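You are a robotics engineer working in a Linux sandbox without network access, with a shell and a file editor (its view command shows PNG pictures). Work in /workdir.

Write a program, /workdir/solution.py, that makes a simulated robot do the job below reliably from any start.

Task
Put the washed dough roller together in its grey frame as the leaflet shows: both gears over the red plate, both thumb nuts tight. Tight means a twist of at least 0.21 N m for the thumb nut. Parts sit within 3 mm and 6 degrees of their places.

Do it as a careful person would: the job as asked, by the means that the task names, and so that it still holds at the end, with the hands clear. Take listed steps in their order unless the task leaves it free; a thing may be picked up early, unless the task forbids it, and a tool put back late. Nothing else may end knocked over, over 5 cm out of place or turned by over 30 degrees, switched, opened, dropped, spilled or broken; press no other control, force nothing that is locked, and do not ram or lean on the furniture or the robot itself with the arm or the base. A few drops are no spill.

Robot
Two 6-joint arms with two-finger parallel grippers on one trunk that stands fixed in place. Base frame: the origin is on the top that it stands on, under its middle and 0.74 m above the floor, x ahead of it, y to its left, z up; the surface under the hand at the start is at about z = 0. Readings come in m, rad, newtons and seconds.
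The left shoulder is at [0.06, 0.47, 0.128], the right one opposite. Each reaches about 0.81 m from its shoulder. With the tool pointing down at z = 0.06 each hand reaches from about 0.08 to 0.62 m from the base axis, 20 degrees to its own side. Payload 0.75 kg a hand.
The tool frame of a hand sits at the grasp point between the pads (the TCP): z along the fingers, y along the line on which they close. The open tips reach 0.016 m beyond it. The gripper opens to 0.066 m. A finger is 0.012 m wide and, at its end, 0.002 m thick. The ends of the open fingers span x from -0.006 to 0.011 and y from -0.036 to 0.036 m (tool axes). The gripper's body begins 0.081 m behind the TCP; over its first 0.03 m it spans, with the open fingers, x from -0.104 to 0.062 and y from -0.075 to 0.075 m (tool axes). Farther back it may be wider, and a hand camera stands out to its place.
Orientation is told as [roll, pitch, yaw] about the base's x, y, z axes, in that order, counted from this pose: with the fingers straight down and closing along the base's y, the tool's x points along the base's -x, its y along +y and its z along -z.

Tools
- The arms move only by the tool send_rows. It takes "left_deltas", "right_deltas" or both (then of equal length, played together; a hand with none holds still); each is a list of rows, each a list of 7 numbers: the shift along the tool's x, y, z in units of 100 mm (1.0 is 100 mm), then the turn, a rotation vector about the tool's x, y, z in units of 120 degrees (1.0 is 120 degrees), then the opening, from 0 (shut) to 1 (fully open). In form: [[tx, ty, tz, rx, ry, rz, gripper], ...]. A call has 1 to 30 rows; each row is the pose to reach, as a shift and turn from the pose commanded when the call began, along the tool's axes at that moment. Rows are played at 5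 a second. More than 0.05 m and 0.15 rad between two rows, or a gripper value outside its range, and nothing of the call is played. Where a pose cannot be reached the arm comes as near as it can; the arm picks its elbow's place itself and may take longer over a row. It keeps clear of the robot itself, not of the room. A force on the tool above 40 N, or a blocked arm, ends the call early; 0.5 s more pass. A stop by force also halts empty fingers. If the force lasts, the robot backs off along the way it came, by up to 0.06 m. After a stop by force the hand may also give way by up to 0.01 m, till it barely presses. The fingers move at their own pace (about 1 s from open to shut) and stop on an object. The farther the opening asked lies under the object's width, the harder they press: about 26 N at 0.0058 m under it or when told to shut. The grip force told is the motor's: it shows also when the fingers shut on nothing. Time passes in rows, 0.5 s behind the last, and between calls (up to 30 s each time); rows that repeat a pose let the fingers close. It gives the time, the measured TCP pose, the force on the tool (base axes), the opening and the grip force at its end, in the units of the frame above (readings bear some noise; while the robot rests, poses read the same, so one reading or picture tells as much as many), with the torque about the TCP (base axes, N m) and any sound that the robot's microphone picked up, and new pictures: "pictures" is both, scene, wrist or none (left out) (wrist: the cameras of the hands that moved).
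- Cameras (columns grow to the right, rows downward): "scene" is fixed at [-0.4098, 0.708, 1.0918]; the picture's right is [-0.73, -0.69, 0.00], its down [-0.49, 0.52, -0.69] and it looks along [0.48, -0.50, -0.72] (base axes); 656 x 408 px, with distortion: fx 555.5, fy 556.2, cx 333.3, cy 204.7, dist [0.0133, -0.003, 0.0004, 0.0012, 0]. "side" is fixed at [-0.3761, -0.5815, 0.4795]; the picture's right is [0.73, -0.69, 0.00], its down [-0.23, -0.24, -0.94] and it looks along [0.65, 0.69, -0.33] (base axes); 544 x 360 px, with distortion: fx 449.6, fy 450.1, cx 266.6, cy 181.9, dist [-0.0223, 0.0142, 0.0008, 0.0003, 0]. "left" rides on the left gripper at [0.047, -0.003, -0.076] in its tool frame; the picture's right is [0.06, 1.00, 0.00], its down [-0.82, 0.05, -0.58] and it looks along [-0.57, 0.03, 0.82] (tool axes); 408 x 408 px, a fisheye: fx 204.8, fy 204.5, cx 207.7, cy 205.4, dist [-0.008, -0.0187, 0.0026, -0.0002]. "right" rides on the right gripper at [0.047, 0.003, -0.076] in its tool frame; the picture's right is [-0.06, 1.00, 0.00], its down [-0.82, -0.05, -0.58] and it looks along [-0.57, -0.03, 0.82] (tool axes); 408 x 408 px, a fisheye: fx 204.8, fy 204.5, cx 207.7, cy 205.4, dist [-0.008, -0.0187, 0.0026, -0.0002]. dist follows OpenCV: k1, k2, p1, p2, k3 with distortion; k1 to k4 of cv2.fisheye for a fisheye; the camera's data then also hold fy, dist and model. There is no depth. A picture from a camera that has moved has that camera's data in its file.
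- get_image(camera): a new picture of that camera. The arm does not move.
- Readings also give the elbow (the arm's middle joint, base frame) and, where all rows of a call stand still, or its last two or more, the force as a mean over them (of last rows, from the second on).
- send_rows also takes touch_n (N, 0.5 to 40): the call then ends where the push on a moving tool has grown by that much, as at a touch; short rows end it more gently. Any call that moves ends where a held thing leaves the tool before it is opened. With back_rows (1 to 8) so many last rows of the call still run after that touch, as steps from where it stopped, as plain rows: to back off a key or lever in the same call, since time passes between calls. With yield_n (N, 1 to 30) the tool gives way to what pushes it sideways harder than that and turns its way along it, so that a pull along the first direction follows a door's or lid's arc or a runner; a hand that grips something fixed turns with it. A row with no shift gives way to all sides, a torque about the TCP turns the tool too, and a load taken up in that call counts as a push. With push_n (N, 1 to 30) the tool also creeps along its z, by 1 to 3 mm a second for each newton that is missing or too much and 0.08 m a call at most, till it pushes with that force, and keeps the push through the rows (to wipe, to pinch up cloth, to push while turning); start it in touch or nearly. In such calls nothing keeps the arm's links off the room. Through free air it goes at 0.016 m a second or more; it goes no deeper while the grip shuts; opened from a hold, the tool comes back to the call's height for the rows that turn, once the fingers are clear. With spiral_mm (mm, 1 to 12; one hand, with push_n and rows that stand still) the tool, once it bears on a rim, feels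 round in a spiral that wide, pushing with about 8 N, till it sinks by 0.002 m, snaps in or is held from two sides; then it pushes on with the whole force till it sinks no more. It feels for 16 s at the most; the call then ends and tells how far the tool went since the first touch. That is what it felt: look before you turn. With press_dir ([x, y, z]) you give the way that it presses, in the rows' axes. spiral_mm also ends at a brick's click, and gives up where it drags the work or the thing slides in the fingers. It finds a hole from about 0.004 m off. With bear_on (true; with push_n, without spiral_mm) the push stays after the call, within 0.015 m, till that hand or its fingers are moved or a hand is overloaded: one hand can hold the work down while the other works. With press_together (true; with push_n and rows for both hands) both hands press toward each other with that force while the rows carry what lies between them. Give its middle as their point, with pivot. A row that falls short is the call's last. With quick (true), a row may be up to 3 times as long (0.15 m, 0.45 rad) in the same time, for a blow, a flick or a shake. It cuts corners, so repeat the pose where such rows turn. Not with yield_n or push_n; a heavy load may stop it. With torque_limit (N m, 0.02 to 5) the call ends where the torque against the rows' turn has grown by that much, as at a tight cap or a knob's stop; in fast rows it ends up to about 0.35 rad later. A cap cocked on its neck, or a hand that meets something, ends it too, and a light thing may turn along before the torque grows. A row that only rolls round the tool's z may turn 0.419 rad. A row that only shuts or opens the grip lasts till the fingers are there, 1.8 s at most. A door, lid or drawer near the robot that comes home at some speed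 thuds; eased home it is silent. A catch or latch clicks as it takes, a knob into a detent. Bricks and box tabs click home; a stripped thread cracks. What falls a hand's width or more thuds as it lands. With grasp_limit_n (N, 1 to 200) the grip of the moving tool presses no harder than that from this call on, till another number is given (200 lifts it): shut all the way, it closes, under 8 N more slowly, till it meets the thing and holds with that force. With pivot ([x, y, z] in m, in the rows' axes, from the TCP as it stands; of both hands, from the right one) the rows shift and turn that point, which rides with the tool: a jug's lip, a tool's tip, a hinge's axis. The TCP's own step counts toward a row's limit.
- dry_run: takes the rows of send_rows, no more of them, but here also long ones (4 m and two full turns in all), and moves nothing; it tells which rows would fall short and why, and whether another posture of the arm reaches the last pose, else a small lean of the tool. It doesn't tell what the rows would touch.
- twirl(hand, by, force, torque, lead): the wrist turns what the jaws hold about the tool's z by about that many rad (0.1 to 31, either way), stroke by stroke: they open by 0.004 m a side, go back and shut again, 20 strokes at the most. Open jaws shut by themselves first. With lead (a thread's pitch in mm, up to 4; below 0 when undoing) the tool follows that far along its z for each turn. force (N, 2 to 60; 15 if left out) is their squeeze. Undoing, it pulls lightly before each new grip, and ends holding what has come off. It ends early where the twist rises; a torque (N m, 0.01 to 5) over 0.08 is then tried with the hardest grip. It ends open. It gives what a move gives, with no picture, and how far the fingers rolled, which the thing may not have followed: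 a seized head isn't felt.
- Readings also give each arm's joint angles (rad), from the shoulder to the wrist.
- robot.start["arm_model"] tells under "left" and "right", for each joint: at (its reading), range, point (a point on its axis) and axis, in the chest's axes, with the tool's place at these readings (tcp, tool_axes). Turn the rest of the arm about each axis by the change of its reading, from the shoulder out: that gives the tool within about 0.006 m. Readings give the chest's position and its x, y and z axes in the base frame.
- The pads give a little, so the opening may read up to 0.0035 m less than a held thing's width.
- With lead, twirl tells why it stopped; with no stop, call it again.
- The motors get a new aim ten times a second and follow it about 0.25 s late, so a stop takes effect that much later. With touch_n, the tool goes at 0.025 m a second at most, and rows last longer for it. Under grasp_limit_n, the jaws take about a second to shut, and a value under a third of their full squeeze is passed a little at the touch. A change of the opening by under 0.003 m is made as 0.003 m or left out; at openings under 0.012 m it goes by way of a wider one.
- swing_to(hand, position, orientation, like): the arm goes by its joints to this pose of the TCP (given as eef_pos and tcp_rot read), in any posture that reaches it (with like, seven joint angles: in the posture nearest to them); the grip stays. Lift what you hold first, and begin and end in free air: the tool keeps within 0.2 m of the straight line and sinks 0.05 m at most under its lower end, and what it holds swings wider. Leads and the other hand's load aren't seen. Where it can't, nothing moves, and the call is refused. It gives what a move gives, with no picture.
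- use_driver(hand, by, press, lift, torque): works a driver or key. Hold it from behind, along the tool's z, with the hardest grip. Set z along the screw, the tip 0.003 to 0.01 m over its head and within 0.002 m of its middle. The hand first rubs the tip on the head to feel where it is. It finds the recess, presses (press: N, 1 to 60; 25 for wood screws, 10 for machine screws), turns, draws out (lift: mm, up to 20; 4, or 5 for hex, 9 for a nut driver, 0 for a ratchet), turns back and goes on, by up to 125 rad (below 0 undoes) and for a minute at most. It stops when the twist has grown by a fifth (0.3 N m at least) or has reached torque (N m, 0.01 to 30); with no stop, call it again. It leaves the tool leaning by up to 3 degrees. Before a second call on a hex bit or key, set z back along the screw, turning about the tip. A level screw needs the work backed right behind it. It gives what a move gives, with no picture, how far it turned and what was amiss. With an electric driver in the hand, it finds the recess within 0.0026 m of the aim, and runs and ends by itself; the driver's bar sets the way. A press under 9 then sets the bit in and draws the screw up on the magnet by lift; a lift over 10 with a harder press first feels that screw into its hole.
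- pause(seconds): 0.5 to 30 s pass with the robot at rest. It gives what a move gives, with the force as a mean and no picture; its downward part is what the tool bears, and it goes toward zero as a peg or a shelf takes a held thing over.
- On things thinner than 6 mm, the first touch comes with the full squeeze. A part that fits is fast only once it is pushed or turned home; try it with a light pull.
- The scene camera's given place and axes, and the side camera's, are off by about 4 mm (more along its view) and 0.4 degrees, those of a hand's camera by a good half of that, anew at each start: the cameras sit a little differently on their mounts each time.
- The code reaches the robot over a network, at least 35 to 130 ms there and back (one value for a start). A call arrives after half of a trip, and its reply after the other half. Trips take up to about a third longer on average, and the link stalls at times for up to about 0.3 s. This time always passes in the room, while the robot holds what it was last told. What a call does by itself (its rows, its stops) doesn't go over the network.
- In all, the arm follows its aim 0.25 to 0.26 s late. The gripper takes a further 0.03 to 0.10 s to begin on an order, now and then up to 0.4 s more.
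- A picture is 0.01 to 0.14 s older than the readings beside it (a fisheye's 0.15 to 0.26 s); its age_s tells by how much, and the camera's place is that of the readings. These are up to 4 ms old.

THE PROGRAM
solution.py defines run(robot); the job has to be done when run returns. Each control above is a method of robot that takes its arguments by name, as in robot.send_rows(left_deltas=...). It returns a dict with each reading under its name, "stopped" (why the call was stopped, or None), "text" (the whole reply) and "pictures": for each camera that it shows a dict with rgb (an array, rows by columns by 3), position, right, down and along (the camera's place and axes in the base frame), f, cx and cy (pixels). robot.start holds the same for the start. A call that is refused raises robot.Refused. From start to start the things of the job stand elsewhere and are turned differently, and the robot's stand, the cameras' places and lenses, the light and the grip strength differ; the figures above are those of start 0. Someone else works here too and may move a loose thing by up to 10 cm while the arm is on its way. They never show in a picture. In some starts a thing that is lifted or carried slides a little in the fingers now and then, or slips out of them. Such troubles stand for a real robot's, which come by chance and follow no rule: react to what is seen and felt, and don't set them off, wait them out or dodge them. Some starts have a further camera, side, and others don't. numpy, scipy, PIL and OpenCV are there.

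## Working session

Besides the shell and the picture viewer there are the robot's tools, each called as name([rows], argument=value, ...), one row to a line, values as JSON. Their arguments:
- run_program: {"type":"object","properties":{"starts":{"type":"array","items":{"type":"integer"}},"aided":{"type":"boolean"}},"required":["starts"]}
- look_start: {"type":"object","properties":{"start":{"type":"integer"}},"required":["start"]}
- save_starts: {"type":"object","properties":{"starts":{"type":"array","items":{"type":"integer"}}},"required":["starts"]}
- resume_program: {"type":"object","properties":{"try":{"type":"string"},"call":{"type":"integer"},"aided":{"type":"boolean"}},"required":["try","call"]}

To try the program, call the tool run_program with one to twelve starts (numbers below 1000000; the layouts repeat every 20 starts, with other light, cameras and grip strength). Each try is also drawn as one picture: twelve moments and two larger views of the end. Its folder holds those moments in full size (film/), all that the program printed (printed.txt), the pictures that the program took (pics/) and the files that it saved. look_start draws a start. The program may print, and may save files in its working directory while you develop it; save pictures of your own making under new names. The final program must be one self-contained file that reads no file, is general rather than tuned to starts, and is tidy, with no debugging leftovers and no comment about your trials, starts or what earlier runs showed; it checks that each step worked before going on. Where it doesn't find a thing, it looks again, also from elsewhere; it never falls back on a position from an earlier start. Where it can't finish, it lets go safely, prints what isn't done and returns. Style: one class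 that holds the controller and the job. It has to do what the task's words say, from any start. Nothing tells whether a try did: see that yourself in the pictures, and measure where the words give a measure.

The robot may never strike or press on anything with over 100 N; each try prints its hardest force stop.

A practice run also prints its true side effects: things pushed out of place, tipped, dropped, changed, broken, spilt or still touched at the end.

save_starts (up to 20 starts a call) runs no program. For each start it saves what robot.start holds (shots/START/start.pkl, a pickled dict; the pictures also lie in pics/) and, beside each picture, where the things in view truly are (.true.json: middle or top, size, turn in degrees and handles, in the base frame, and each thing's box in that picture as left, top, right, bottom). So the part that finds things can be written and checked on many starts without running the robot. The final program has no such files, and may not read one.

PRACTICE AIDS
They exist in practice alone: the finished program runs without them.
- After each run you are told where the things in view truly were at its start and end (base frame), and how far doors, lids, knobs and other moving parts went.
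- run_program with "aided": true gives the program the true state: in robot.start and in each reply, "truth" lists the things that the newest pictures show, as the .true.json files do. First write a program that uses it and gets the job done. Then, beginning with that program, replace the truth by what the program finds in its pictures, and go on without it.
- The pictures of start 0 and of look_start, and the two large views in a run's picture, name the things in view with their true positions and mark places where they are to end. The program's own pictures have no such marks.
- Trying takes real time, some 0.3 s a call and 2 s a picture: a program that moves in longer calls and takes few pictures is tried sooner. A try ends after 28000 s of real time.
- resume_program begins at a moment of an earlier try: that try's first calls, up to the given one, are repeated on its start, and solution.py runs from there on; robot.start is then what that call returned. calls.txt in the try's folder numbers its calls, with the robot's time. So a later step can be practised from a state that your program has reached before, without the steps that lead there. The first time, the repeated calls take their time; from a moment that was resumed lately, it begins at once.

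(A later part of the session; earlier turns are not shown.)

```bash
cd /workdir && cat src/a_geometry.py src/b_models.py
```

```text
"""Puts the dough roller together as its leaflet shows.

Things are found by their colour and measured by laying their edge models over the pictures.
The fixed frame serves as the gauge that calibrates both arms. Every part is measured in the
hand before it is set in, and again in its place after it has been let go.
Poses are 4 x 4 matrices in the base frame; model sizes are written in millimetres.
"""
import itertools
from contextlib import contextmanager, suppress
from types import SimpleNamespace as Bunch

import cv2
import numpy as np
from scipy import ndimage
from scipy.spatial import ConvexHull
from scipy.spatial.transform import Rotation

cv2.setNumThreads(1)

MM, DEG = 1e-3, np.pi / 180
X, Y, Z = np.eye(3)
TOOL_DOWN = np.diag([-1.0, 1.0, -1.0, 1.0])


# ---------------------------------------------------------------- poses

def rigid(position=(0, 0, 0), rotvec=(0, 0, 0)):
    pose = np.eye(4)
    pose[:3, :3] = cv2.Rodrigues(np.array(rotvec, float))[0]
    pose[:3, 3] = position
    return pose


def turn(axis, angle):
    return rigid(rotvec=np.multiply(axis, angle))


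def from_axes(axes, position):
    u, _, v = np.linalg.svd(np.transpose(axes))
    pose = rigid(position)
    pose[:3, :3] = u @ v
    return pose


def inverse(pose):
    back = np.eye(4)
    back[:3, :3] = pose[:3, :3].T
    back[:3, 3] = -pose[:3, 3] @ pose[:3, :3]
    return back


def apply(pose, points):
    return points @ pose[:3, :3].T + pose[:3, 3]


def twist(pose):
    """Shift and rotation vector of a pose."""
    return np.r_[pose[:3, 3], Rotation.from_matrix(pose[:3, :3]).as_rotvec()]


def about(centre, motion):
    """The motion, given in the axes of the pose `centre`, as a motion in the base frame."""
    return centre @ motion @ inverse(centre)


def raised(pose, height):
    return rigid(Z * height) @ pose


def between(start, end, share):
    """The pose that lies a share of the way from one pose to another."""
    step = twist(inverse(start) @ end) * share
    return start @ rigid(step[:3], step[3:])


def norm(vectors):
    return np.sqrt(np.sum(np.square(vectors), -1))


def unit(vectors):
    return vectors / (norm(vectors)[..., None] + 1e-12)


def angle_of(pose):
    return np.arccos(np.clip((np.trace(pose[:3, :3]) - 1) / 2, -1, 1))


# ---------------------------------------------------------------- arm kinematics
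# Joints: waist, shoulder, elbow, forearm roll, wrist pitch, wrist roll.

def chain(arm, q):
    """Tool pose, and a point on each joint's axis with that axis."""
    waist = turn(Z, q[0])
    fore = waist @ turn(Y, q[1] + q[2])
    wrist = fore @ turn(Z, q[3])
    tool = wrist @ turn(Y, q[4]) @ turn(Z, q[5])
    lean = q[1] + arm.crank
    elbow = arm.shoulder + arm.lengths[0] * (np.sin(lean) * waist[:3, 0] + np.cos(lean) * Z)
    centre = elbow + arm.lengths[1] * fore[:3, 2]
    tool[:3, 3] = centre + arm.lengths[2] * tool[:3, 2]
    points = np.array([arm.shoulder, arm.shoulder, elbow, centre, centre, centre])
    axes = np.array([Z, waist[:3, 1], waist[:3, 1], fore[:3, 2], wrist[:3, 1], tool[:3, 2]])
    return tool, points, axes


def forward(arm, q):
    return chain(arm, q)[0]


def jacobian(arm, q, point):
    _, points, axes = chain(arm, q)
    return np.vstack([np.cross(axes, point - points).T, axes.T])


def wrist_offset(arm, tool):
    return tool[:3, 3] - arm.lengths[2] * tool[:3, 2] - arm.shoulder


def solve_joints(arm, tool, roll_near=0.0):
    """Elbow-up joints for a tool pose; a pose out of reach gives a straight elbow."""
    upper, fore, _ = arm.lengths
    reach = wrist_offset(arm, tool)
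    bend = np.arccos(np.clip((reach @ reach - upper ** 2 - fore ** 2) / (2 * upper * fore), -1, 1))
    waist = np.arctan2(reach[1], reach[0])
    lean = (np.arctan2(norm(reach[:2]), reach[2])
            - np.arctan2(fore * np.sin(bend), upper + fore * np.cos(bend)))
    rest = (turn(Z, waist) @ turn(Y, lean + bend))[:3, :3].T @ tool[:3, :3]
    roll = np.arctan2(rest[2, 1], -rest[2, 0])
    roll += 2 * np.pi * np.round((roll_near - roll) / (2 * np.pi))
    return np.array([waist, lean - arm.crank, bend + arm.crank, np.arctan2(rest[1, 2], rest[0, 2]),
                     np.arccos(np.clip(rest[2, 2], -1, 1)), roll])


def gravity_load(arm, q, payload=0.0):
    """Relative moment of the arm's weight, and of a payload in its hand, about each joint."""
    tool, points, axes = chain(arm, q)
    load = np.zeros(6)
    hand = tool[:3, 3] - 0.1 * tool[:3, 2]
    for place, mass, joints in ((points[2], 0.5, 2), (points[4], 0.5, 4), (hand, 1.0, 6),
                                (tool[:3, 3], payload, 6)):
        lever = place - points[:joints]
        load[:joints] += mass * (axes[:joints, 1] * lever[:, 0] - axes[:joints, 0] * lever[:, 1])
    return load


# ---------------------------------------------------------------- edge models

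def box(x0, x1, y0, y1, z0, z1):
    return np.array(list(itertools.product((x0, x1), (y0, y1), (z0, z1))), float)


def ring(radius, z, x=0.0, y=0.0):
    angles = np.linspace(0, 2 * np.pi, 25)
    return np.c_[x + radius * np.cos(angles), y + radius * np.sin(angles), np.full(25, z)]


def cylinder(radius, z0, z1, x=0.0, y=0.0):
    return np.vstack([ring(radius, z0, x, y)[1:], ring(radius, z1, x, y)[1:]])


def disc(radius, x0, x1):
    """A cylinder along x."""
    return cylinder(radius, x0, x1)[:, [2, 0, 1]]


def solid(pieces):
    """A union of convex pieces, each given by its corners."""
    hulls = [ConvexHull(np.asarray(piece) * MM) for piece in pieces]
    planes = [h.equations[np.unique(np.round(h.equations * 1e5).astype(int), True, axis=0)[1]]
              for h in hulls]
    corners = np.vstack([h.points for h in hulls])
    low, high = corners.min(0), corners.max(0)
    return Bunch(hulls=hulls, planes=np.vstack(planes), corners=corners, centre=(low + high) / 2,
                 half=(high - low) / 2, radius=norm(high - low) / 2,
                 first=np.cumsum([0] + [len(p) for p in planes[:-1]]))


def distance(shape, points):
    """How far at least each point lies outside the shape; below zero inside it."""
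    heights = points @ shape.planes[:, :3].T + shape.planes[:, 3]
    return np.maximum.reduceat(heights, shape.first, axis=1).min(1)


def clearance(points, things, far=0.03):
    """Least distance of the points from the (shape, pose) things, counted up to `far`."""
    least = far
    middle = points.mean(0)
    radius = norm(points - middle).max()
    for shape, pose in things:
        if norm(apply(pose, shape.centre) - middle) < radius + shape.radius + least:
            local = (points - pose[:3, 3]) @ pose[:3, :3]
            local = local[(np.abs(local - shape.centre) < shape.half + max(least, 0)).all(1)]
            if len(local):
                least = min(least, distance(shape, local).min())
    return least


def hides(shape, eye, points, grow=-0.06 * MM):
    """Which of the sight lines from the eye to the points pass through the shape."""
    gap = (grow - shape.planes[:, :3] @ eye - shape.planes[:, 3]).astype(np.float32)
    rate = ((points - eye) @ shape.planes[:, :3].T).astype(np.float32)
    rate[np.abs(rate) < 1e-9] = 1e-9
    crossing = gap / rate
    enter = np.maximum.reduceat(np.where(rate < 0, crossing, 0), shape.first, axis=1)
    leave = np.minimum.reduceat(np.where(rate > 0, crossing, 1), shape.first, axis=1)
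    return (np.maximum(enter, 0) < np.minimum(leave, 1)).any(1)


def edge_model(pieces, lines=(), step=1.0):
    """A solid with sample points along its creases, its outline edges and any drawn lines."""
    shape = solid(pieces)
    edges = []
    for hull in shape.hulls:
        normal = hull.equations[:, :3]
        for a, neighbours in enumerate(hull.neighbors):
            for k, b in enumerate(neighbours):
                if a < b and normal[a] @ normal[b] < 0.9995:
                    edges.append((*hull.points[np.delete(hull.simplices[a], k)], normal[a], normal[b]))
    for line in lines:
        edges += [(a * MM, b * MM, Z, -Z) for a, b in zip(line[:-1], line[1:])]
    samples = []
    for start, end, left, right in edges:
        count = max(1, round(norm(end - start) / (step * MM)))
        samples += [(start + (end - start) * (k + 0.5) / count, unit(end - start), left, right)
                    for k in range(count)]
    points, along, left, right = np.transpose(samples, (1, 0, 2))
    across = np.cross(along, left)
    filled = sum(6 * (distance(shape, points + 0.05 * MM * (np.cos(a) * left + np.sin(a) * across)) < 0)
                 for a in (np.arange(60) + 0.37) * 6 * DEG)
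    bend = (left * right).sum(1)
    keep = np.where(bend > 0.93, filled <= 190, (np.abs(filled - 183) > 23) & (filled < 345))
    keep = np.flatnonzero(keep | (bend < -0.999))
    keep = keep[np.unique(np.round(points[keep] * 2e4).astype(int), True, axis=0)[1]]
    keep = np.random.default_rng(0).permutation(keep)
    shape.points, shape.along = points[keep], along[keep]
    shape.left, shape.right, shape.smooth = left[keep], right[keep], bend[keep] > 0.93
    return shape


def surface_points(shape, spacing):
    """Points spread over the faces of a solid."""
    found = []
    for hull in shape.hulls:
        for corners in hull.points[hull.simplices]:
            n = int(norm(corners - np.roll(corners, 1, 0)).max() / (0.6 * spacing)) + 1
            i, j = np.triu_indices(n + 1)
            found.append(np.c_[i, j - i, n - j] @ corners / n)
    found = np.vstack(found)
    return found[np.unique(np.floor(found / spacing).astype(int), True, axis=0)[1]]


# ---------------------------------------------------------------- the things
# In the frame's axes x runs along the rollers toward the red plate.

RIB_PITCH = 15.33 * MM


def frame_pieces():
    pieces = [box(-85, 115, -75, 75, 0, 8), box(79, 112.5, -50, 50, 8, 12.5),
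              box(115, 138, -12.4, 12.4, 0, 3), box(-108, -85, -12.4, 12.4, 0, 3)]
    post = np.vstack([box(57, 73, 15.5, 36, 8, 124), box(59, 71, 17.5, 36, 124, 128)])
    key = np.vstack([box(-20, 20, 43, 63, 45.6, 53.6), box(-18, 18, 45, 61, 53.6, 58.3)])
    for side in (1, -1):
        pieces += [post * [side, 1, 1], post * [side, -1, 1],
                   box(57, 73, -15.5, 15.5, 8, 30) * [side, 1, 1],
                   cylinder(3.8, 128, 156, 65 * side, 27 * side),
                   box(-25.7, 25.7, 37.2, 68.7, 8, 45.6) * [1, side, 1], key * [1, side, 1]]
    return pieces


def block_pieces(height, groove_above, groove_below):
    angles = np.linspace(0, np.pi / 2, 5)
    arc = 6.5 * np.c_[np.sin(angles), np.cos(angles)]
    half = [box(-11.5, 11.5, 6.5, 15, 0, height), box(8.5, 11.5, 15, 19, 0, height),
            box(-11.5, -8.5, 15, 19, 0, height)]
    half += [np.array([(x, y, z) for x in (-11.5, 11.5) for y, depth in arc[k:k + 2]
                       for z in (depth * groove_below, height - depth * groove_above)]) for k in range(4)]
    return half + [piece * [1, -1, 1] for piece in half]


def roller_pieces(handwheel, ribs=True):
    pieces = [disc(6, -82, 101 if handwheel else 94), disc(9.3, -53, 53), disc(21, 83.5, 93.3),
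              disc(14 if ribs else 20.1, -48.6, 48.6)]
    if ribs:
        pieces += [disc(20.1, x - 1.15, x + 1.15) for x in np.arange(-2, 3) * RIB_PITCH / MM]
        pieces += [disc(20.1, 44.7, 48.6), disc(20.1, -48.6, -44.7)]
    return pieces + [disc(27.5, 101, 111)] * handwheel


def chute_pieces():
    return [box(-46, 46, -28, 28, 15, 18), box(42.5, 46, -28, 28, 18, 34),
            box(-46, -42.5, -28, 28, 18, 34), box(-24.5, 24.5, -14.3, 14.3, 0, 15)]


def bridge_pieces():
    return [box(53, 77, -38, 38, 0, 12), box(-77, -53, -38, 38, 0, 12), box(-53, 53, -14, 14, 0, 12)]


def leaflet_model():
    """The leaning board with its printed grid; y runs away from the reader."""
    def on_board(points):
        return apply(turn(X, 62 * DEG), np.array(points, float))

    lines = [[(-202, up, 0.1), (202, up, 0.1)] for up in (8, 95, 183, 270)]
    lines += [[(across, 95, 0.1), (across, 270, 0.1)] for across in (-101, 0, 101)]
    return edge_model([on_board(box(-210, 210, 0, 300, -1, 0))], map(on_board, lines), step=5)


def leaflet_room(above):
    """The space that the leaflet and its stand take up above a height."""
    return solid([np.vstack([box(x, x + 105, 0.54 * above - 10, 185, above, above),
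                             box(x, x + 105, 135, 145, 267, 267)]) for x in range(-210, 210, 105)])


FRAME = edge_model(frame_pieces(), step=2)
FRAME_WALLS = solid(frame_pieces()[4:])
RED_PLATE = np.array([96, 0, 12.5]) * MM
LEAFLET = leaflet_model()
LEAFLET_STAND, LEAFLET_TOP = leaflet_room(0), leaflet_room(80)
WALL = solid([box(-900, 900, 195, 400, 0, 900)])
HANDWHEEL = solid([disc(27.5, 101, 111)])
REST = solid([box(-75, 75, -80, 80, 0, 12), box(55, 75, -80, 80, 0, 39), box(-75, -55, -80, 80, 0, 39)])
# The space over the frame that a part which has fallen on it may take up.
SHROUD = solid([box(-100, 115, -85, 85, 0, 185)])
FOOT = solid([cylinder(105, 0, 30)])
TRUNK = solid([cylinder(50, 0, 700), cylinder(70, 0, 190, 60, 470), cylinder(70, 0, 190, 60, -470)])


# ---------------------------------------------------------------- the hand, in the tool's axes

FULL_OPENING = 0.066
PINCH = np.array([2.5, 0, 15.4]) * MM
PAD_SPOTS = PINCH - np.array([(2, 0, 3.2), (-2, 0, 3.2), (0, 0, 1)]) * MM
FINGER_PIECES = [np.vstack([box(-1.6, 8, 0, 3, 15, 15.4), box(-13, 14.5, 3.3, 22, -20, -20),
                            box(-25, 21, 5.5, 27, -45, -45)]),
                 box(-29, 29.5, 6.5, 29, -62, -41), box(-21, 20, 7.5, 28, -74, -60)]
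FINGERS = {side: solid([piece * [1, side, 1] for piece in FINGER_PIECES]) for side in (1, -1)}
FINGER_POINTS = surface_points(FINGERS[1], 4.5 * MM)
RAIL = solid([box(-22, 19, -75, 75, -100, -73)])
PALM_POINTS = np.vstack([
    surface_points(RAIL, 6 * MM),
    surface_points(solid([box(-33, 28, -30, 30, -130, -84), box(-102, -48, -21, 21, -150, -90),
                          box(38, 55, -9, 9, -95, -72)]), 7 * MM),
    surface_points(solid([box(-35, 35, -35, 35, -235, -130)]), 20 * MM)])


def hand_points(opening):
    finger = FINGER_POINTS + Y * opening / 2
    return np.vstack([finger, finger * [1, -1, 1], PALM_POINTS])


def finger_lines(opening):
    """Points and directions of the finger edges that the hand camera sees against the room."""
    corners = np.array([(7.96, 0, 15.4), (-0.9, -0.15, 14.9), (-23.1, 6.1, -45.6),
                        (7.95, 3.56, 15.6), (14.2, 22.2, -19.9)]) * MM + Y * opening / 2
    points, along = [], []
    for a, b, count in ((0, 1, 8), (1, 2, 30), (3, 4, 25)):
        for side in (1, -1):
            start, end = corners[[a, b]] * [1, side, 1]
            points += list(start + np.linspace(0.1, 0.92, count)[:, None] * (end - start))
            along += [unit(end - start)] * count
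    return np.array(points), np.array(along)


# ---------------------------------------------------------------- the parts and the steps

TILTS = range(-40, 41, 10)
ALL_ROUND = range(-180, 180, 10)
ON_SIDE, ON_END, OVERTURNED = turn(X, np.pi / 2), turn(Y, np.pi / 2), turn(X, np.pi)


def pinches(point, yaws, width, tilts, beyond=0.0, pinch=PINCH, cost=0.0, seats=True):
    """Grasps with the fingertips at or beyond a point of a part, leaning about the closing line."""
    grasps = []
    for yaw, tilt in itertools.product(yaws, tilts):
        corner = 0 if beyond else 4.5 * abs(np.sin(tilt * DEG))
        tool = (rigid((point + Z * corner) * MM, Z * yaw * DEG) @ TOOL_DOWN @ turn(Y, tilt * DEG)
                @ rigid(Z * beyond * MM - pinch))
        grasps.append(Bunch(tool=tool, width=width * MM, cost=cost, seats=seats))
    return grasps


def bite(kind, tool, opening):
    """Where along their line open pads would meet a part, and how poorly; None if they wouldn't hold it.

    The tool pose is given in the part's axes.
    """
    step = 0.5 * MM
    across = np.arange(-opening / 2, opening / 2, step)
    lines = apply(tool, PAD_SPOTS[:, None] + across[:, None] * Y)
    ends, squareness = [], 1.0
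    for gaps in distance(kind.body, lines.reshape(-1, 3)).reshape(len(lines), -1):
        inside = np.flatnonzero(gaps < 0)
        if len(inside) < 3 or inside[0] < 2 or inside[-1] > len(gaps) - 3:
            return None
        first, last = inside[[0, -1]]
        ends.append(across[[first, last]])
        squareness = min(squareness, min(gaps[first - 2] - gaps[first - 1], gaps[last + 2] - gaps[last + 1]) / step)
    widths = np.ptp(ends, axis=1) + step
    flaw = 20 * (1 - squareness) + 2 * np.ptp(widths) / MM
    return Bunch(width=widths.mean(), middle=np.mean(ends), flaw=flaw) if flaw < 8 and squareness > 0.75 else None


def make_kind(name, colour, pieces, grasps, seats, entry, lines=(), lies=(), **more):
    """A kind of part.

    `entry` is the height over its seat at which it first has to fit. `alike` are the motions that
    leave it as it is, `rests` the ways it lies on the table, upright first, and `laid` the way in
    which it is laid out. `patch` is the piece of it that shows its colour, and `leeway` how far it
    may seem to sink into its neighbours.
    """
    kind = Bunch(name=name, colour=colour, shape=edge_model(pieces, lines), grasps=grasps,
                 seats=[rigid(np.multiply(seat, MM)) for seat in seats], entry=entry * MM, hover=(entry + 22) * MM,
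                 alike=[np.eye(4), turn(Z, np.pi)], yaw_step=10, upright=np.eye(4), laid=np.eye(4), drops=[0.0],
                 mass=0.03, gloss=0.3, pitch=None, handwheel=None, lean_cost=0.0, leeway=3.5 * MM)
    kind.body = kind.patch = kind.shape
    vars(kind).update(more)
    kind.flip = about(rigid(kind.shape.centre), OVERTURNED)
    kind.skin = surface_points(kind.body, 7 * MM)
    kind.spots = np.random.default_rng(0).permutation(surface_points(kind.patch, 4 * MM))[:60]
    kind.rests = [raised(pose, -apply(pose, kind.shape.corners)[:, 2].min()) for pose in (kind.upright, *lies)]
    return kind


def block_kind(name, colour, height, grooves, seat, tips, **more):
    middle = (0, 0, height / 2)
    grasps = pinches((0, 0, tips), [90], 23, TILTS) + pinches(middle, [90], 23, ALL_ROUND, 2, cost=5)
    for tilt in ALL_ROUND:
        # A finger has to lie across a flange: along the channel between the flanges it would wedge.
        for x in [0] if 40 <= abs(tilt) <= 140 else [10, -10]:
            grasps += pinches((x, 0, height / 2), [0], 38, [tilt], 2, cost=12, seats=False)
    alike, lies = [np.eye(4), turn(Z, np.pi)], [ON_END, ON_SIDE]
    if grooves[0] == grooves[1]:
        alike += [raised(OVERTURNED @ pose, height * MM) for pose in alike]
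    else:
        lies.append(OVERTURNED)
    return make_kind(name, colour, block_pieces(height, *grooves), grasps, [(65, 0, seat), (-65, 0, seat)],
                     128 - seat, lies=lies, alike=alike, **more)


def roller_kind(name, handwheel, seat, balance, slope):
    grasps = pinches((balance, 0, 0), [0, 180], 40, range(-30, 31, 10), 8)
    for shift in (0, -12, 12):
        grasps += pinches((balance + shift, 0, 0), [0, 180], 40, TILTS, 5, cost=16 + abs(shift), seats=False)
    return make_kind(
        name, 'brass', roller_pieces(handwheel), grasps,
        [(0.6, 0, seat)], 6, hover=(152 - seat) * MM, handwheel=handwheel, mass=0.25, gloss=0.8,
        alike=[turn(X, lean * DEG) for lean in (0, -3, 3, -8, 8, -16, 16, -25, 25)], lean_cost=0.4, yaw_step=6,
        upright=turn(Y, -slope * DEG), laid=rigid(Z * 36 * MM), leeway=7 * MM,
        body=solid(roller_pieces(handwheel, ribs=False)), patch=solid([disc(21, 83.5, 93.3)]))


def chute_kind():
    grasps = [grasp for y in (0, -10, 10)
              for grasp in pinches((44.25, y, 22), [90, -90], 3.5, TILTS, cost=(y / 8) ** 2)]
    grasps += pinches((0, 0, 16.5), [0], 56, ALL_ROUND, 6, cost=8, seats=False)
    grasps += pinches((0, 0, 7), [90, -90], 49, range(110, 251, 10), 2, cost=8, seats=False)
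    return make_kind('dough chute', 'green', chute_pieces(), grasps, [(0, 53, 45.6), (0, -53, 45.6)], 12.7,
                     lies=[ON_SIDE, OVERTURNED])


def bridge_kind():
    grasps = pinches((0, 0, 4), [0], 28, TILTS) + pinches((0, 0, 6), [0], 28, ALL_ROUND, 2, cost=8, seats=False)
    for y, yaw in itertools.product((26, -26), (90, -90)):
        grasps += pinches((65, y, 6), [yaw], 24, np.sign(y * yaw) * np.arange(40, 141, 10), 3, cost=8, seats=False)
    return make_kind('bridge bar', 'black', bridge_pieces(), grasps, [(0, 0, 128)], 28, lies=[ON_SIDE, OVERTURNED],
                     lines=[ring(4.5, z, 65 * side, 27 * side) for side in (1, -1) for z in (-0.05, 12.05)])


def nut_kind():
    grasps = [grasp for tilt in (0, 2, -2, 4, -4, 6, -6)
              for grasp in pinches((0, 0, 4.5 + abs(tilt) / 2), [0], 28, [tilt], pinch=PINCH * Z, cost=abs(tilt))]
    for tilt in ALL_ROUND:
        level, beyond = (10.5, 4) if abs(tilt) < 60 else (10.5, 7) if abs(tilt) < 120 else (8.5, 2)
        grasps += pinches((0, 0, level), [0], 28, [tilt], beyond, seats=False)
    return make_kind('thumb nut', 'brass', [cylinder(15, 5.5, 16), cylinder(9, 0, 5.5)], grasps,
                     [(65, 27, 140), (-65, -27, 140)], 16, lines=[ring(4.2, 16.05), ring(4.2, -0.05)],
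                     lies=[ON_END, OVERTURNED], alike=[turn(Z, yaw * DEG) for yaw in range(0, 360, 30)],
                     pitch=1.25 * MM)


CHUTE = chute_kind()
STEPS = [block_kind('lower bearing block', 'brass', 18, (1, 0), 30, 6, drops=np.arange(0, 0.041, 0.004)),
         roller_kind('handwheel roller', True, 47.5, 15.3, 2.8),
         block_kind('middle bearing block', 'blue', 41, (1, 1), 48, 26),
         roller_kind('plain roller', False, 88.5, 7.7, 0.4),
         block_kind('upper bearing block', 'black', 38, (0, 1), 89, 25),
         CHUTE, bridge_kind(), nut_kind()]


def headings(kind, rest, step):
    """The poses of a part that rests in some way, turned about the vertical as far as they differ."""
    def repeats(yaw):
        return any(angle_of(inverse(rest @ alike) @ turn(Z, yaw * DEG) @ rest) < DEG for alike in kind.alike)

    span = step if repeats(30) else 180 if repeats(180) else 360
    return [turn(Z, yaw * DEG) @ rest for yaw in range(0, span, step)]
```

```bash
cd /workdir && cat src/c_vision.py src/d_arms.py | head -c 29900
```

```text
# ---------------------------------------------------------------- pictures

LYING_SLACK = (8 * MM, 8 * MM, 2.5 * MM, 0.6 * DEG, 0.6 * DEG, 10 * DEG)
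FLAT_SLACK = [1.5 * MM] * 3 + [0.1 * DEG] * 2 + [3 * DEG]
FREE_SLACK = [1.5 * MM] * 3 + [3 * DEG] * 3


def project(view, points):
    """Pixels of points in the base frame."""
    p = (points - view.pose[:3, 3]) @ view.pose[:3, :3]
    k = view.dist
    if view.fisheye:
        off_axis = np.hypot(p[:, 0], p[:, 1]) + 1e-12
        angle = np.arctan2(off_axis, p[:, 2])
        a2 = np.minimum(angle, 1.5) ** 2
        flat = p[:, :2] * (angle * (1 + a2 * (k[0] + a2 * (k[1] + a2 * (k[2] + a2 * k[3]))))
                           / off_axis)[:, None]
    else:
        a, b = np.clip(p[:, :2] / np.maximum(p[:, 2:], 1e-3), -1.5, 1.5).T
        r2 = a * a + b * b
        gain = 1 + r2 * (k[0] + r2 * (k[1] + r2 * k[4]))
        flat = np.c_[a * gain + 2 * k[2] * a * b + k[3] * (r2 + 2 * a * a),
                     b * gain + 2 * k[3] * a * b + k[2] * (r2 + 2 * b * b)]
    return flat * view.focal + view.centre


def sight_line(view, pixel):
    """Direction in the base frame in which a pixel looks."""
    undistort = cv2.fisheye.undistortPoints if view.fisheye else cv2.undistortPoints
    flat = ((np.asarray(pixel, float) - view.centre) / view.focal).reshape(1, 1, 2)
    return view.pose[:3, :3] @ unit(np.r_[undistort(flat, np.eye(3), view.dist).ravel(), 1])


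def at_height(view, pixel, height):
    line = sight_line(view, pixel)
    return view.pose[:3, 3] + line * (height - view.pose[2, 3]) / min(line[2], -1e-3)


def make_view(picture):
    """A picture with its lens, its place and its colour gradients."""
    rgb = np.asarray(picture['rgb'], np.float32)[..., :3]
    smooth = cv2.GaussianBlur(rgb, (0, 0), 0.5)
    view = Bunch(
        rgb=smooth, fisheye=picture.get('model') == 'fisheye',
        focal=np.array([picture['f'], picture.get('fy', picture['f'])]),
        centre=np.array([picture['cx'], picture['cy']]),
        dist=np.array(picture.get('dist', [0.0] * 5), float),
        pose=from_axes([picture[axis] for axis in ('right', 'down', 'along')], picture['position']),
        dx=cv2.Scharr(smooth, -1, 1, 0) / 32, dy=cv2.Scharr(smooth, -1, 0, 1) / 32,
        light=cv2.GaussianBlur(rgb.mean(2), (0, 0), 3) + 25, edges={}, colours=None, fingers=[])
    view.usable = np.zeros(rgb.shape[:2], bool)
    view.usable[3:-3, 3:-3] = True
    if view.fisheye:
        rows, columns = np.indices(rgb.shape[:2])
        view.usable &= np.hypot(columns - view.centre[0], rows - view.centre[1]) < 1.035 * view.focal[0]
    return view


def lookup(image, pixels):
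    columns = np.clip(np.rint(pixels[..., 0]).astype(int), 0, image.shape[1] - 1)
    rows = np.clip(np.rint(pixels[..., 1]).astype(int), 0, image.shape[0] - 1)
    return image[rows, columns]


def in_sight(view, points, hiders=()):
    """Which points lie in the picture, with neither the fingers nor the (shape, pose) hiders before them."""
    seen = lookup(view.usable, project(view, points))
    for group, grow in ((view.fingers, 0.8 * MM), (hiders, -0.06 * MM)):
        for shape, pose in group:
            back = inverse(pose)
            eye, local = apply(back, view.pose[:3, 3]), apply(back, points)
            near = seen & (norm(np.cross(unit(local - eye), shape.centre - eye)) < shape.radius + MM)
            if near.any():
                seen[near] = ~hides(shape, eye, local[near], grow)
    return seen


def facing(shape, sight):
    """Which of the first edge samples, seen along these lines, are creases on the near side or outlines."""
    count = sight.shape[-2]
    left, right = ((sight * normals[:count]).sum(-1) > 0 for normals in (shape.left, shape.right))
    return np.where(shape.smooth[:count], left != right, left | right)


def visible_edges(view, shape, pose, hiders=(), most=500):
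    """Indices of the edge samples that show in the picture, and the share that nothing else hides."""
    eye = apply(inverse(pose), view.pose[:3, 3])
    sight = unit(eye - shape.points)
    index = np.flatnonzero(facing(shape, sight) & (np.abs((sight * shape.along).sum(1)) < 0.98))[:3 * most]
    index = index[~hides(shape, eye, shape.points[index])]
    seen = in_sight(view, apply(pose, shape.points[index]), hiders)
    return index[seen][:most], seen.sum() / max(1, len(seen))


def edge_pixels(view, points, along):
    """Pixels of edge points and the normals of the edges there."""
    pixels, ahead = np.split(project(view, np.vstack([points, points + 1e-4 * along])), 2)
    tangent = unit(ahead - pixels)
    return pixels, np.c_[-tangent[:, 1], tangent[:, 0]]


def find_edges(view, pixels, normals, spread):
    """Offset of the likeliest picture edge along each normal, and the trust in it (0 to 1)."""
    reach = np.ceil(2.5 * spread + 1)
    offsets = np.arange(-reach, reach + 0.1, 0.5, dtype=np.float32)
    (u, v), (nu, nv) = (a.astype(np.float32).T[..., None] for a in (pixels, normals))
    dx, dy = (sum(cv2.remap(image, u + nu * offsets - side * nv, v + nv * offsets + side * nu,
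                            cv2.INTER_CUBIC) for side in (-0.9, 0.9)) for image in (view.dx, view.dy))
    across = norm(dx * nu[..., None] + dy * nv[..., None])
    lengthwise = norm(dx * nv[..., None] - dy * nu[..., None])
    strength = np.maximum(across - 0.7 * lengthwise, 0) / (0.042 * lookup(view.light, pixels)[:, None])
    before, here, after = strength[:, :-2], strength[:, 1:-1], strength[:, 2:]
    peak = (here > before) & (here >= after)
    place = np.where(peak, offsets[1:-1] + 0.25 * (before - after)
                     / np.minimum(before - 2 * here + after, -1e-9), 0)
    weight = (peak * here ** 2 / (here ** 2 + 1) * (1 + 0.25 * np.log1p(here))
              * np.exp(-0.5 * (place / spread) ** 2))
    best = np.arange(len(pixels)), weight.argmax(1)
    return place[best], weight[best] / (weight.sum(1) + 0.25)


def fit_points(view, edges_at, centre, slack, spreads):
    """The motion that lays edges on the picture's edges.

    edges_at(motion) gives the points and directions of the unmoved edges to use. The motion is a
    shift and turn in the axes of the pose `centre`, held back by the six standard deviations `slack`.
    """
    step, result = np.zeros(6), Bunch(motion=np.eye(4), quality=0.0, evidence=0.0, information=np.zeros((6, 6)))
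    stiffness, axes = np.diag(1 / np.square(slack)), centre[:3, :3]
    for count, spread in enumerate(spreads):
        if count % 3 == 0:
            points, along = edges_at(result.motion)
            if len(points) < 15:
                result.quality = 0.0
                break
        moved = apply(result.motion, points)
        pixels, normals = edge_pixels(view, moved, along @ result.motion[:3, :3].T)
        offset, trust = find_edges(view, pixels, normals, spread)
        nudged = project(view, (moved + 1e-5 * axes.T[:, None]).reshape(-1, 3)).reshape(3, -1, 2)
        slope = ((nudged - pixels) * normals).sum(2).T / 1e-5
        slope = np.c_[slope, np.cross((moved - centre[:3, 3]) @ axes - step[:3], slope)]
        weighted = slope.T * trust * min(0.5, 150 / len(points)) / spread ** 2
        result.information = weighted @ slope
        step += np.linalg.solve(result.information + stiffness, weighted @ offset - stiffness @ step)
        result.motion, result.quality = about(centre, rigid(step[:3], step[3:])), trust.mean()
        result.evidence = (trust - 0.53).sum()
    return result


def fit(view, shape, pose, slack, hiders=(), centre=None, spreads=(2.5, 2, 1.5, 1.2, 1, 0.8, 0.8)):
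    """The pose near the given one in which the shape best matches the picture."""
    shown = []

    def edges_at(motion):
        index, share = visible_edges(view, shape, motion @ pose, hiders)
        shown.append(share)
        return apply(pose, shape.points[index]), shape.along[index] @ pose[:3, :3].T

    if centre is None:
        centre = rigid(apply(pose, shape.centre))
    result = fit_points(view, edges_at, centre, slack, spreads)
    result.pose, result.shown, result.centre = result.motion @ pose, shown[-1], centre
    return result


def edge_map(view, blur):
    """How much of an edge of each of eight directions lies at or near each pixel."""
    if blur not in view.edges:
        xx, xy, yy = ((a * b).mean(2) / view.light ** 2
                      for a, b in ((view.dx, view.dx), (view.dx, view.dy), (view.dy, view.dy)))
        layers = []
        for angle in np.arange(8) * np.pi / 8:
            c, s = float(np.cos(angle)), float(np.sin(angle))
            across = np.abs(c * c * xx + 2 * c * s * xy + s * s * yy)
            strength = np.maximum(np.sqrt(across) - 1.2 * np.sqrt(np.abs(xx + yy - across)), 0)
            strength = cv2.dilate(strength / (strength + 0.04) * view.usable, np.ones((3, 3)))
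            layers.append(cv2.GaussianBlur(strength, (0, 0), blur))
        layers = np.stack(layers, 2)
        view.edges[blur] = layers - 0.6 * layers.mean(2, keepdims=True)
    return view.edges[blur]


def edge_layer(normals):
    return np.rint(np.arctan2(normals[:, 1], normals[:, 0]) * 8 / np.pi).astype(int) % 8


def rank(view, shape, poses, hiders=(), reach=0, blur=1.2, alike=False):
    """(score, pose, pixel of the shape's middle) for each pose, best first.

    Each outline may slide by `reach` pixels. With `alike`, all poses show the same edges.
    """
    layers = edge_map(view, blur)
    steps = np.linspace(-reach, reach, min(2 * reach + 1, 13))
    slides = np.stack(np.meshgrid(steps, steps), 2).reshape(-1, 1, 2)
    if alike:
        index = visible_edges(view, shape, poses[len(poses) // 2], hiders, 160)[0]
    ranking = []
    for pose in poses:
        if not alike:
            index = visible_edges(view, shape, pose, hiders, 120)[0]
        if len(index) < 15:
            continue
        pixels, normals = edge_pixels(view, apply(pose, shape.points[index]),
                                      shape.along[index] @ pose[:3, :3].T)
        spots = np.clip(np.rint(pixels + slides).astype(int), 0, np.array(layers.shape[1::-1]) - 1)
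        scores = layers[spots[..., 1], spots[..., 0], edge_layer(normals)].sum(1) / (len(index) + 10)
        middle = project(view, apply(pose, shape.centre)[None])[0] + slides[scores.argmax(), 0]
        ranking.append((scores.max(), pose, middle))
    return sorted(ranking, key=lambda entry: -entry[0])


def slid(view, shape, pose, pixel):
    """The pose, shifted level so that the shape's middle shows at the pixel."""
    middle = apply(pose, shape.centre)
    return rigid(at_height(view, pixel, middle[2]) - middle) @ pose


def grounded(view, shape, found):
    """The pose of a fit, moved along its sight line to the height and slant at which it was guessed to rest."""
    level = turn(Z, twist(found.motion)[5]) @ inverse(found.motion) @ found.pose
    return slid(view, shape, level, project(view, apply(found.pose, shape.centre)[None])[0])


def silhouette(view, things):
    """Mask of the pixels that the (shape, pose) things cover."""
    mask = np.zeros(view.usable.shape, np.uint8)
    for shape, pose in things:
        pixels = np.rint(project(view, apply(pose, shape.corners)) * 8).astype(np.int32)
        for piece in np.split(pixels, np.cumsum([len(hull.points) for hull in shape.hulls[:-1]])):
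            cv2.fillConvexPoly(mask, cv2.convexHull(piece), 1, shift=3)
    return mask > 0


def widened(mask, pixels):
    return cv2.dilate(mask.astype(np.uint8), np.ones((2 * pixels + 1,) * 2)) > 0


def colour_masks(view):
    """Pixels of each of the parts' colours, judged against the pale table."""
    if view.colours is None:
        sample = view.rgb[::4, ::4][view.usable[::4, ::4]]
        white = np.median(sample[sample.sum(1) >= np.median(sample.sum(1))], 0)
        r, g, b = np.moveaxis((cv2.GaussianBlur(view.rgb, (0, 0), 0.6) + 4) / (white + 4), 2, 0)
        masks = {'red': (r > 1.7 * g) & (r > 1.6 * b) & (r > 0.25),
                 'green': (g > 1.3 * r) & (g > 1.12 * b) & (g > 0.12),
                 'blue': (b > 1.45 * r) & (b > 1.2 * g) & (b > 0.15),
                 'brass': (g - b > 0.3 * r) & (r > 0.97 * g) & (g - b > 1.5 * (r - g)) & (r > 0.2)}
        masks['black'] = (r + g + b < 1.62) & (r < 1.3 * b + 0.02) & ~np.any(list(masks.values()), 0)
        view.free = view.usable & ~widened(silhouette(view, view.fingers), 2)
        view.colours = {name: mask & view.free for name, mask in masks.items()}
    return view.colours


def blobs(mask):
    """(area, middle pixel) of the patches in a mask, largest first."""
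    mask = cv2.morphologyEx(mask.astype(np.uint8), cv2.MORPH_CLOSE, np.ones((3, 3)))
    mask = cv2.morphologyEx(mask, cv2.MORPH_OPEN, np.ones((3, 3)))
    _, _, stats, middles = cv2.connectedComponentsWithStats(mask)
    return sorted(((area, middle) for area, middle in zip(stats[1:, 4], middles[1:]) if area >= 20),
                  key=lambda blob: -blob[0])


def match(view, kind, pose, slack, hiders, centre=None, **options):
    """The fit of a part, scored by its edges and by how well its colours fill their outlines."""
    result = fit(view, kind.shape, pose, slack, hiders, centre, **options)
    colours = colour_masks(view)
    eye, middle = view.pose[:3, 3], apply(result.pose, kind.patch.centre)
    nearer = [(shape, place) for shape, place in hiders
              if hides(shape, apply(inverse(place), eye), apply(inverse(place), middle)[None])[0]]
    free = view.free & ~silhouette(view, nearer)
    outline = silhouette(view, [(kind.patch, result.pose)]) & free
    rim = widened(outline, 5) & ~widened(silhouette(view, [(kind.shape, result.pose), *hiders]), 1)
    result.filled, spilt = ((colours[kind.colour] & zone).sum() / (outline.sum() + 1) for zone in (outline, rim))
    result.area = outline.sum()
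    result.score = result.quality * min(1.0, result.filled + kind.gloss) / (1 + 2 * spilt)
    return result


def best_match(view, kind, poses, slack, hiders):
    return max((match(view, kind, pose, slack, hiders) for pose in poses), key=lambda found: found.score)


def wheel_agrees(view, kind, pose):
    """Whether a roller at this pose shows a handwheel exactly if its kind has one."""
    wheel = silhouette(view, [(HANDWHEEL, pose)]) & view.free & ~silhouette(view, [(kind.patch, pose)])
    return wheel.sum() > 30 and (colour_masks(view)['black'][wheel].mean() > 0.45) == kind.handwheel


def refind(view, kind, pose, hiders):
    """The match of a part that should lie within a centimetre or so of a pose."""
    reach = int(np.clip(1.5 / norm(pose[:3, 3] - view.pose[:3, 3]), 3, 12))
    centre = rigid(apply(pose, kind.shape.centre))
    poses = [about(centre, turn(Z, yaw * DEG)) @ pose for yaw in (0, -4, 4, -9, 9)]
    ranking = rank(view, kind.shape, poses, hiders, reach)[:3] + rank(view, kind.shape, poses, hiders, 2 * reach, 2)[:2]
    guesses = [slid(view, kind.shape, guess, middle) for _, guess, middle in ranking] or [pose]
    found = best_match(view, kind, guesses, LYING_SLACK, hiders)
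    if kind.handwheel is None:
        return found
    other = best_match(view, kind, [grounded(view, kind.shape, found) @ rigid(X * ribs * RIB_PITCH)
                                    for ribs in (-1, 1)], LYING_SLACK, hiders)
    return other if other.score > found.score else found


def refind_either_way(view, kind, pose, hiders):
    """The match of a part that may also lie the other way up."""
    found, flipped = refind(view, kind, pose, hiders), refind(view, kind, pose @ kind.flip, hiders)
    return flipped if flipped.evidence > found.evidence + 2 and flipped.score > GOOD_MATCH else found


def identify(view, kind, area, pixel, hiders, rests):
    """The best match of a kind of part with a patch of its colour, or None."""
    matches = []
    for rest in rests:
        if 0.25 < area / (silhouette(view, [(kind.patch, slid(view, kind.patch, rest, pixel))]).sum() + 1) < 3:
            poses = [slid(view, kind.patch, pose, pixel) for pose in headings(kind, rest, kind.yaw_step)]
            matches += [match(view, kind, slid(view, kind.shape, pose, middle), LYING_SLACK, hiders) for _, pose, middle
                        in rank(view, kind.shape, poses, hiders, 2 + int(0.25 * area ** 0.5))[:3]]
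    matches = [found for found in matches if kind.handwheel is None or wheel_agrees(view, kind, found.pose)]
    return max(matches, key=lambda found: found.score, default=None)


def coloured_spots(views, colour, things, same_colour):
    """Middles of the lumps of space between the things that the views agree to show in a colour, largest first."""
    grid = np.moveaxis(np.mgrid[-0.15:0.75:0.007, -0.8:0.8:0.007, 0.005:0.17:0.007], 0, -1)
    points, tells, shows = grid.reshape(-1, 3), [], []
    for view in views:
        mask, pixels = colour_masks(view)[colour], project(view, points)
        free = view.free & ~widened(silhouette(view, same_colour), 3)
        sight = view.pose[:3, 3] - points
        tells.append(lookup(free, pixels) & (norm(sight) < np.minimum(0.45, 2 * sight[:, 2])))
        shows.append(lookup(mask, pixels) & tells[-1])
    index = np.flatnonzero(np.sum(shows, 0) >= 2)
    for shape, pose in things:
        index = index[distance(shape, apply(inverse(pose), points[index])) > 2 * MM]
    seen = np.array([in_sight(view, points[index], things) for view in views])
    looks, hits = ((seen & np.array(votes)[:, index]).sum(0) for votes in (tells, shows))
    weights = np.zeros(grid.shape[:3])
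    weights.flat[index] = np.maximum(hits - 2 * (looks - hits) - 1, 0)
    labels, count = ndimage.label(weights)
    lumps = [(weights[labels == k].sum(), np.average(grid[labels == k], 0, weights[labels == k]))
             for k in range(1, count + 1)]
    log('  lumps', [(int(w), m / MM) for w, m in sorted(lumps, key=lambda lump: -lump[0])[:5]])  #D
    return [middle for weight, middle in sorted(lumps, key=lambda lump: -lump[0]) if weight > 8]


def has_room(kind, pose, things):
    """Whether a part can lie at a pose among things, of which the rest and the leaflet are modelled generously."""
    skin = apply(pose, kind.skin)
    return all(clearance(skin, [(shape, place)]) > -(16 * MM if shape is LEAFLET_STAND else kind.leeway)
               for shape, place in things if shape is not REST) and skin[:, 2].min() > -8 * MM


def blank_covered(view, spot, reach, hiders):
    """Takes the pixels out of a view in which the surroundings of a spot are hidden."""
    steps = np.arange(-reach, reach, 1.5 * MM)
    points = spot + np.stack(np.meshgrid(steps, steps, [0]), -1).reshape(-1, 3)
    points = points[lookup(view.usable, project(view, points))]
    columns, rows = np.rint(project(view, points[~in_sight(view, points, hiders)])).astype(int).T
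    covered = np.zeros_like(view.usable)
    covered[rows, columns] = True
    colour_masks(view)
    view.free = view.free & ~widened(covered, 1)


def agreement(view, kind, turns, places, blur):
    """For many poses at once: how well a part's edges and colour lie on those of the picture."""
    count = 160 if kind.handwheel is None else 400
    points, along, back = kind.shape.points[:count], kind.shape.along[:count], turns.transpose(0, 2, 1)
    shown = facing(kind.shape, (view.pose[:3, 3] - places) @ turns - points)
    pixels, normals = edge_pixels(view, (points @ back + places)[shown], (along @ back)[shown])
    strengths = lookup(edge_map(view, blur), pixels)[np.arange(len(pixels)), edge_layer(normals)]
    edges = np.zeros(shown.shape)
    edges[shown] = np.where(lookup(view.free, pixels), strengths, 0.1)
    inner = (kind.patch.centre + 0.85 * (kind.spots - kind.patch.centre)) @ back + places
    pixels = project(view, inner.reshape(-1, 3)).reshape(len(turns), -1, 2)
    filled = np.where(lookup(view.free, pixels), lookup(colour_masks(view)[kind.colour], pixels), 0.8)
    return edges.sum(1) / (shown.sum(1) + 10) + 0.3 * filled.mean(1)


def any_poses(views, kind, spot, flat):
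    """Likely poses of a part that lies flat, or in any way, with its colour at a spot, by climbing from many."""
    def placed():
        return (middles - turns @ kind.patch.centre)[:, None]

    random, brood = np.random.default_rng(0), 40 if flat else 1
    turns = Rotation.random(4000, random).as_matrix()
    if flat:
        turns = np.repeat([pose[:3, :3] for rest in kind.rests for pose in headings(kind, rest, 10)], brood, 0)
    middles = random.normal(spot, kind.patch.radius * (0.25 if kind.colour == 'black' else 0.17), (len(turns), 3))
    for size in np.geomspace(1, 0.12, 16):
        scores = sum(agreement(view, kind, turns, placed(), 4 if size > 0.5 and not flat else 2) for view in views)
        best = scores.reshape(-1, brood).argmax(1) + np.arange(0, len(scores), brood)
        best, brood = best[np.argsort(-scores[best])[:int(260 * size)]], 10
        turns, middles = np.repeat(turns[best], brood, 0), np.repeat(middles[best], brood, 0)
        steps = random.normal(0, size, (len(turns), 6)) * (np.arange(len(turns)) % brood > 0)[:, None]
        middles = middles + steps[:, :3] * 3.5 * MM
        turns = Rotation.from_rotvec(steps[:, 3:] * (Z if flat else 5) * MM / kind.shape.radius).as_matrix() @ turns
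    return [from_axes(axes.T, place[0]) for axes, place in zip(turns[::brood], placed()[::brood])]


def locate(views, kind, spot, hiders):
    """Score and pose of a part that lies in any way with its colour at a spot. Lying flat is the likelier way."""
    found = [(0.0, None)]
    for view in views:
        blank_covered(view, spot, 1.6 * kind.patch.radius, [thing for thing in hiders if thing[0] is FRAME])
    for flat, slack in ((True, FLAT_SLACK), (False, FREE_SLACK)):
        for pose in any_poses(views, kind, spot, flat):
            scores = []
            for view in views * 2:
                result = match(view, kind, pose, slack, hiders)
                pose = result.pose
                scores.append((result.score, result.shown * min(1, result.area / 50) + 0.05))
            scores, shares = np.transpose(scores[len(views):])
            if has_room(kind, pose, hiders):
                found.append((np.average(scores, weights=shares) + 0.03 * flat, pose))
    return max(found, key=lambda entry: entry[0])


# ---------------------------------------------------------------- the arms

JOINTS = [0, 1, 3, 4, 5, 6]
JOINT_LOW = np.array([-2.8, -1.6, 0.0, -2.4, 0.35, -2.95])
JOINT_HIGH = np.array([2.8, 1.15, 2.7, 2.4, 2.12, 2.95])
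LEAST_BEND = 0.36
# About how far the hand moves when a joint turns by one radian.
JOINT_SWEEP = np.array([0.5, 0.5, 0.3, 0.2, 0.2, 0.1])
# What the readings may be off by: joint zeros; sag of shoulder, elbow and wrist; the camera's mount.
ERROR_SPREAD = np.array([18, 10, 8, 40, 30, 50, 10, 10, 30, 0.4, 0.4, 0.7, 3, 3, 3]) * 1e-3
# How far a joint's aim leads the joint: a constant, by its load, by its way, and by both.
LAG = np.array([[0, 0, 3, 0], [6, -44, 16, 0], [0, -17, 10, 0], [0, 0, 4, 0], [0, 0, 4.5, 0], [0, 0, 5, 0]]) * 1e-3
LAG_SPREAD = np.array([[1, 0, 1.5, 0], [5, 12, 4, 6], [4, 12, 3, 6], [1, 30, 2, 0], [1, 30, 2, 0], [1, 0, 2, 0]]) * 1e-3
AIM_SCATTER = np.array([2, 2.5, 3, 3, 3.5, 3]) * 1e-3


def read_tool(reading, name):
    tool = rigid(reading[name + '_eef_pos'])
    tool[:3, :3] = Rotation.from_euler('xyz', reading[name + '_tcp_rot']).as_matrix()
    return tool @ TOOL_DOWN


def make_arm(start, name):
    model = start['arm_model'][name]
    outward = 1 if name == 'left' else -1
    points = np.vstack([np.array(model['point'])[[1, 3, 5]], model['tcp']]) + start['chest position']
    links = np.diff(points, axis=0)
    heading = turn(Z, -outward * model['at'][0])[:3, 0]
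    return Bunch(name=name, outward=outward, shoulder=points[0], lengths=norm(links),
                 crank=np.arctan2(links[0] @ heading, links[0, 2]) - model['at'][1],
                 errors=np.zeros(15), lag=LAG.copy(), lag_doubt=np.array([np.diag(s ** 2) for s in LAG_SPREAD]),
                 aim=None, aim_known=False, grip=1.0, part=None, grasp=None, held=None, parked=False,
                 idle_torques=[])


def true_joints(arm, q, errors):
    sag = np.zeros(6)
    sag[[1, 2, 4]] = errors[6:9]
    return q + errors[:6] + sag * gravity_load(arm, q)


def true_tool(arm, q):
    return forward(arm, true_joints(arm, q, arm.errors))


def true_camera(arm, q, errors):
    return forward(arm, true_joints(arm, q, errors)) @ arm.mount @ rigid(errors[9:12], errors[12:])


def joints_for(arm, tool, roll_near=0.0):
    """The joint readings at which the tool truly has this pose."""
    q = solve_joints(arm, tool, roll_near)
    return 2 * q - true_joints(arm, q, arm.errors)


def within_range(arm, joints, known):
    """The joints kept to the arm's range, which takes in joints that it is known to reach."""
    low = JOINT_LOW + np.eye(6)[2] * (arm.crank + LEAST_BEND)
    return np.clip(joints, np.minimum(low, known), np.maximum(JOINT_HIGH, known))


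def strain(arm, tool):
    """How awkward a tool pose is for the arm; infinite beyond its range."""
    if norm(wrist_offset(arm, tool)) > arm.lengths[:2].sum():
        return np.inf
    q = solve_joints(arm, tool) - arm.errors[:6]
    room, bend = np.minimum(q - JOINT_LOW, JOINT_HIGH - q).min(), q[2] - arm.crank
    if room < 0 or bend < LEAST_BEND:
        return np.inf
    return (max(0, 0.8 - bend) / 0.15) ** 2 + (max(0, 0.25 - room) / 0.1) ** 2


def crowding(tool, opening, things):
    """How tight a spot the hand is in; infinite where it would touch something."""
    points = apply(tool, hand_points(opening))
    gap = min(clearance(points, things, 12 * MM), points[-len(PALM_POINTS):, 2].min() - 8 * MM)
    return np.inf if gap < MM or points[:, 2].min() < MM else (4 - gap / (3 * MM)) ** 2


def lag_terms(arm, q, way):
    load = gravity_load(arm, q, arm.part.kind.mass if arm.part else 0.0)
    return np.c_[np.ones(6), load, way, way * np.abs(load)]


def learn_lag(arm, way):
    """One Kalman step for each joint that was driven in free air."""
    terms = lag_terms(arm, arm.q, way)
    for joint in np.flatnonzero(way):
        doubt, term = arm.lag_doubt[joint], terms[joint]
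        doubt[0, 0] += (0.2 * AIM_SCATTER[joint]) ** 2
        gain = doubt @ term / (term @ doubt @ term + AIM_SCATTER[joint] ** 2)
        miss = arm.aim[joint] - arm.q[joint] - arm.lag[joint] @ term
        arm.lag[joint] += gain * np.clip(miss, -0.012, 0.012)
        doubt -= np.outer(gain, term @ doubt)


def best_nudge(slopes, miss):
    """The joint step that mends a miss best, given that every joint that moves adds its own scatter."""
    best, least = np.zeros(6), miss @ miss
    scatter = (slopes ** 2).sum(0) * AIM_SCATTER ** 2
    for chosen in map(np.array, itertools.product((False, True), repeat=6)):
        columns = slopes * chosen
        step = np.linalg.solve(columns.T @ columns + 400 * np.eye(6), columns.T @ miss)
        cost = np.sum((miss - columns @ step) ** 2) + 0.4 * scatter[chosen].sum() + 0.02 * chosen.sum()
        if cost < least:
            best, least = step, cost
    return best


def hand_pose(position, yaw=0.0, pitch=0.0):
    """A tool pose whose camera faces along the yaw, with the fingers pitched that way."""
    return rigid(position, Z * yaw) @ turn(Y, -pitch) @ TOOL_DOWN
```

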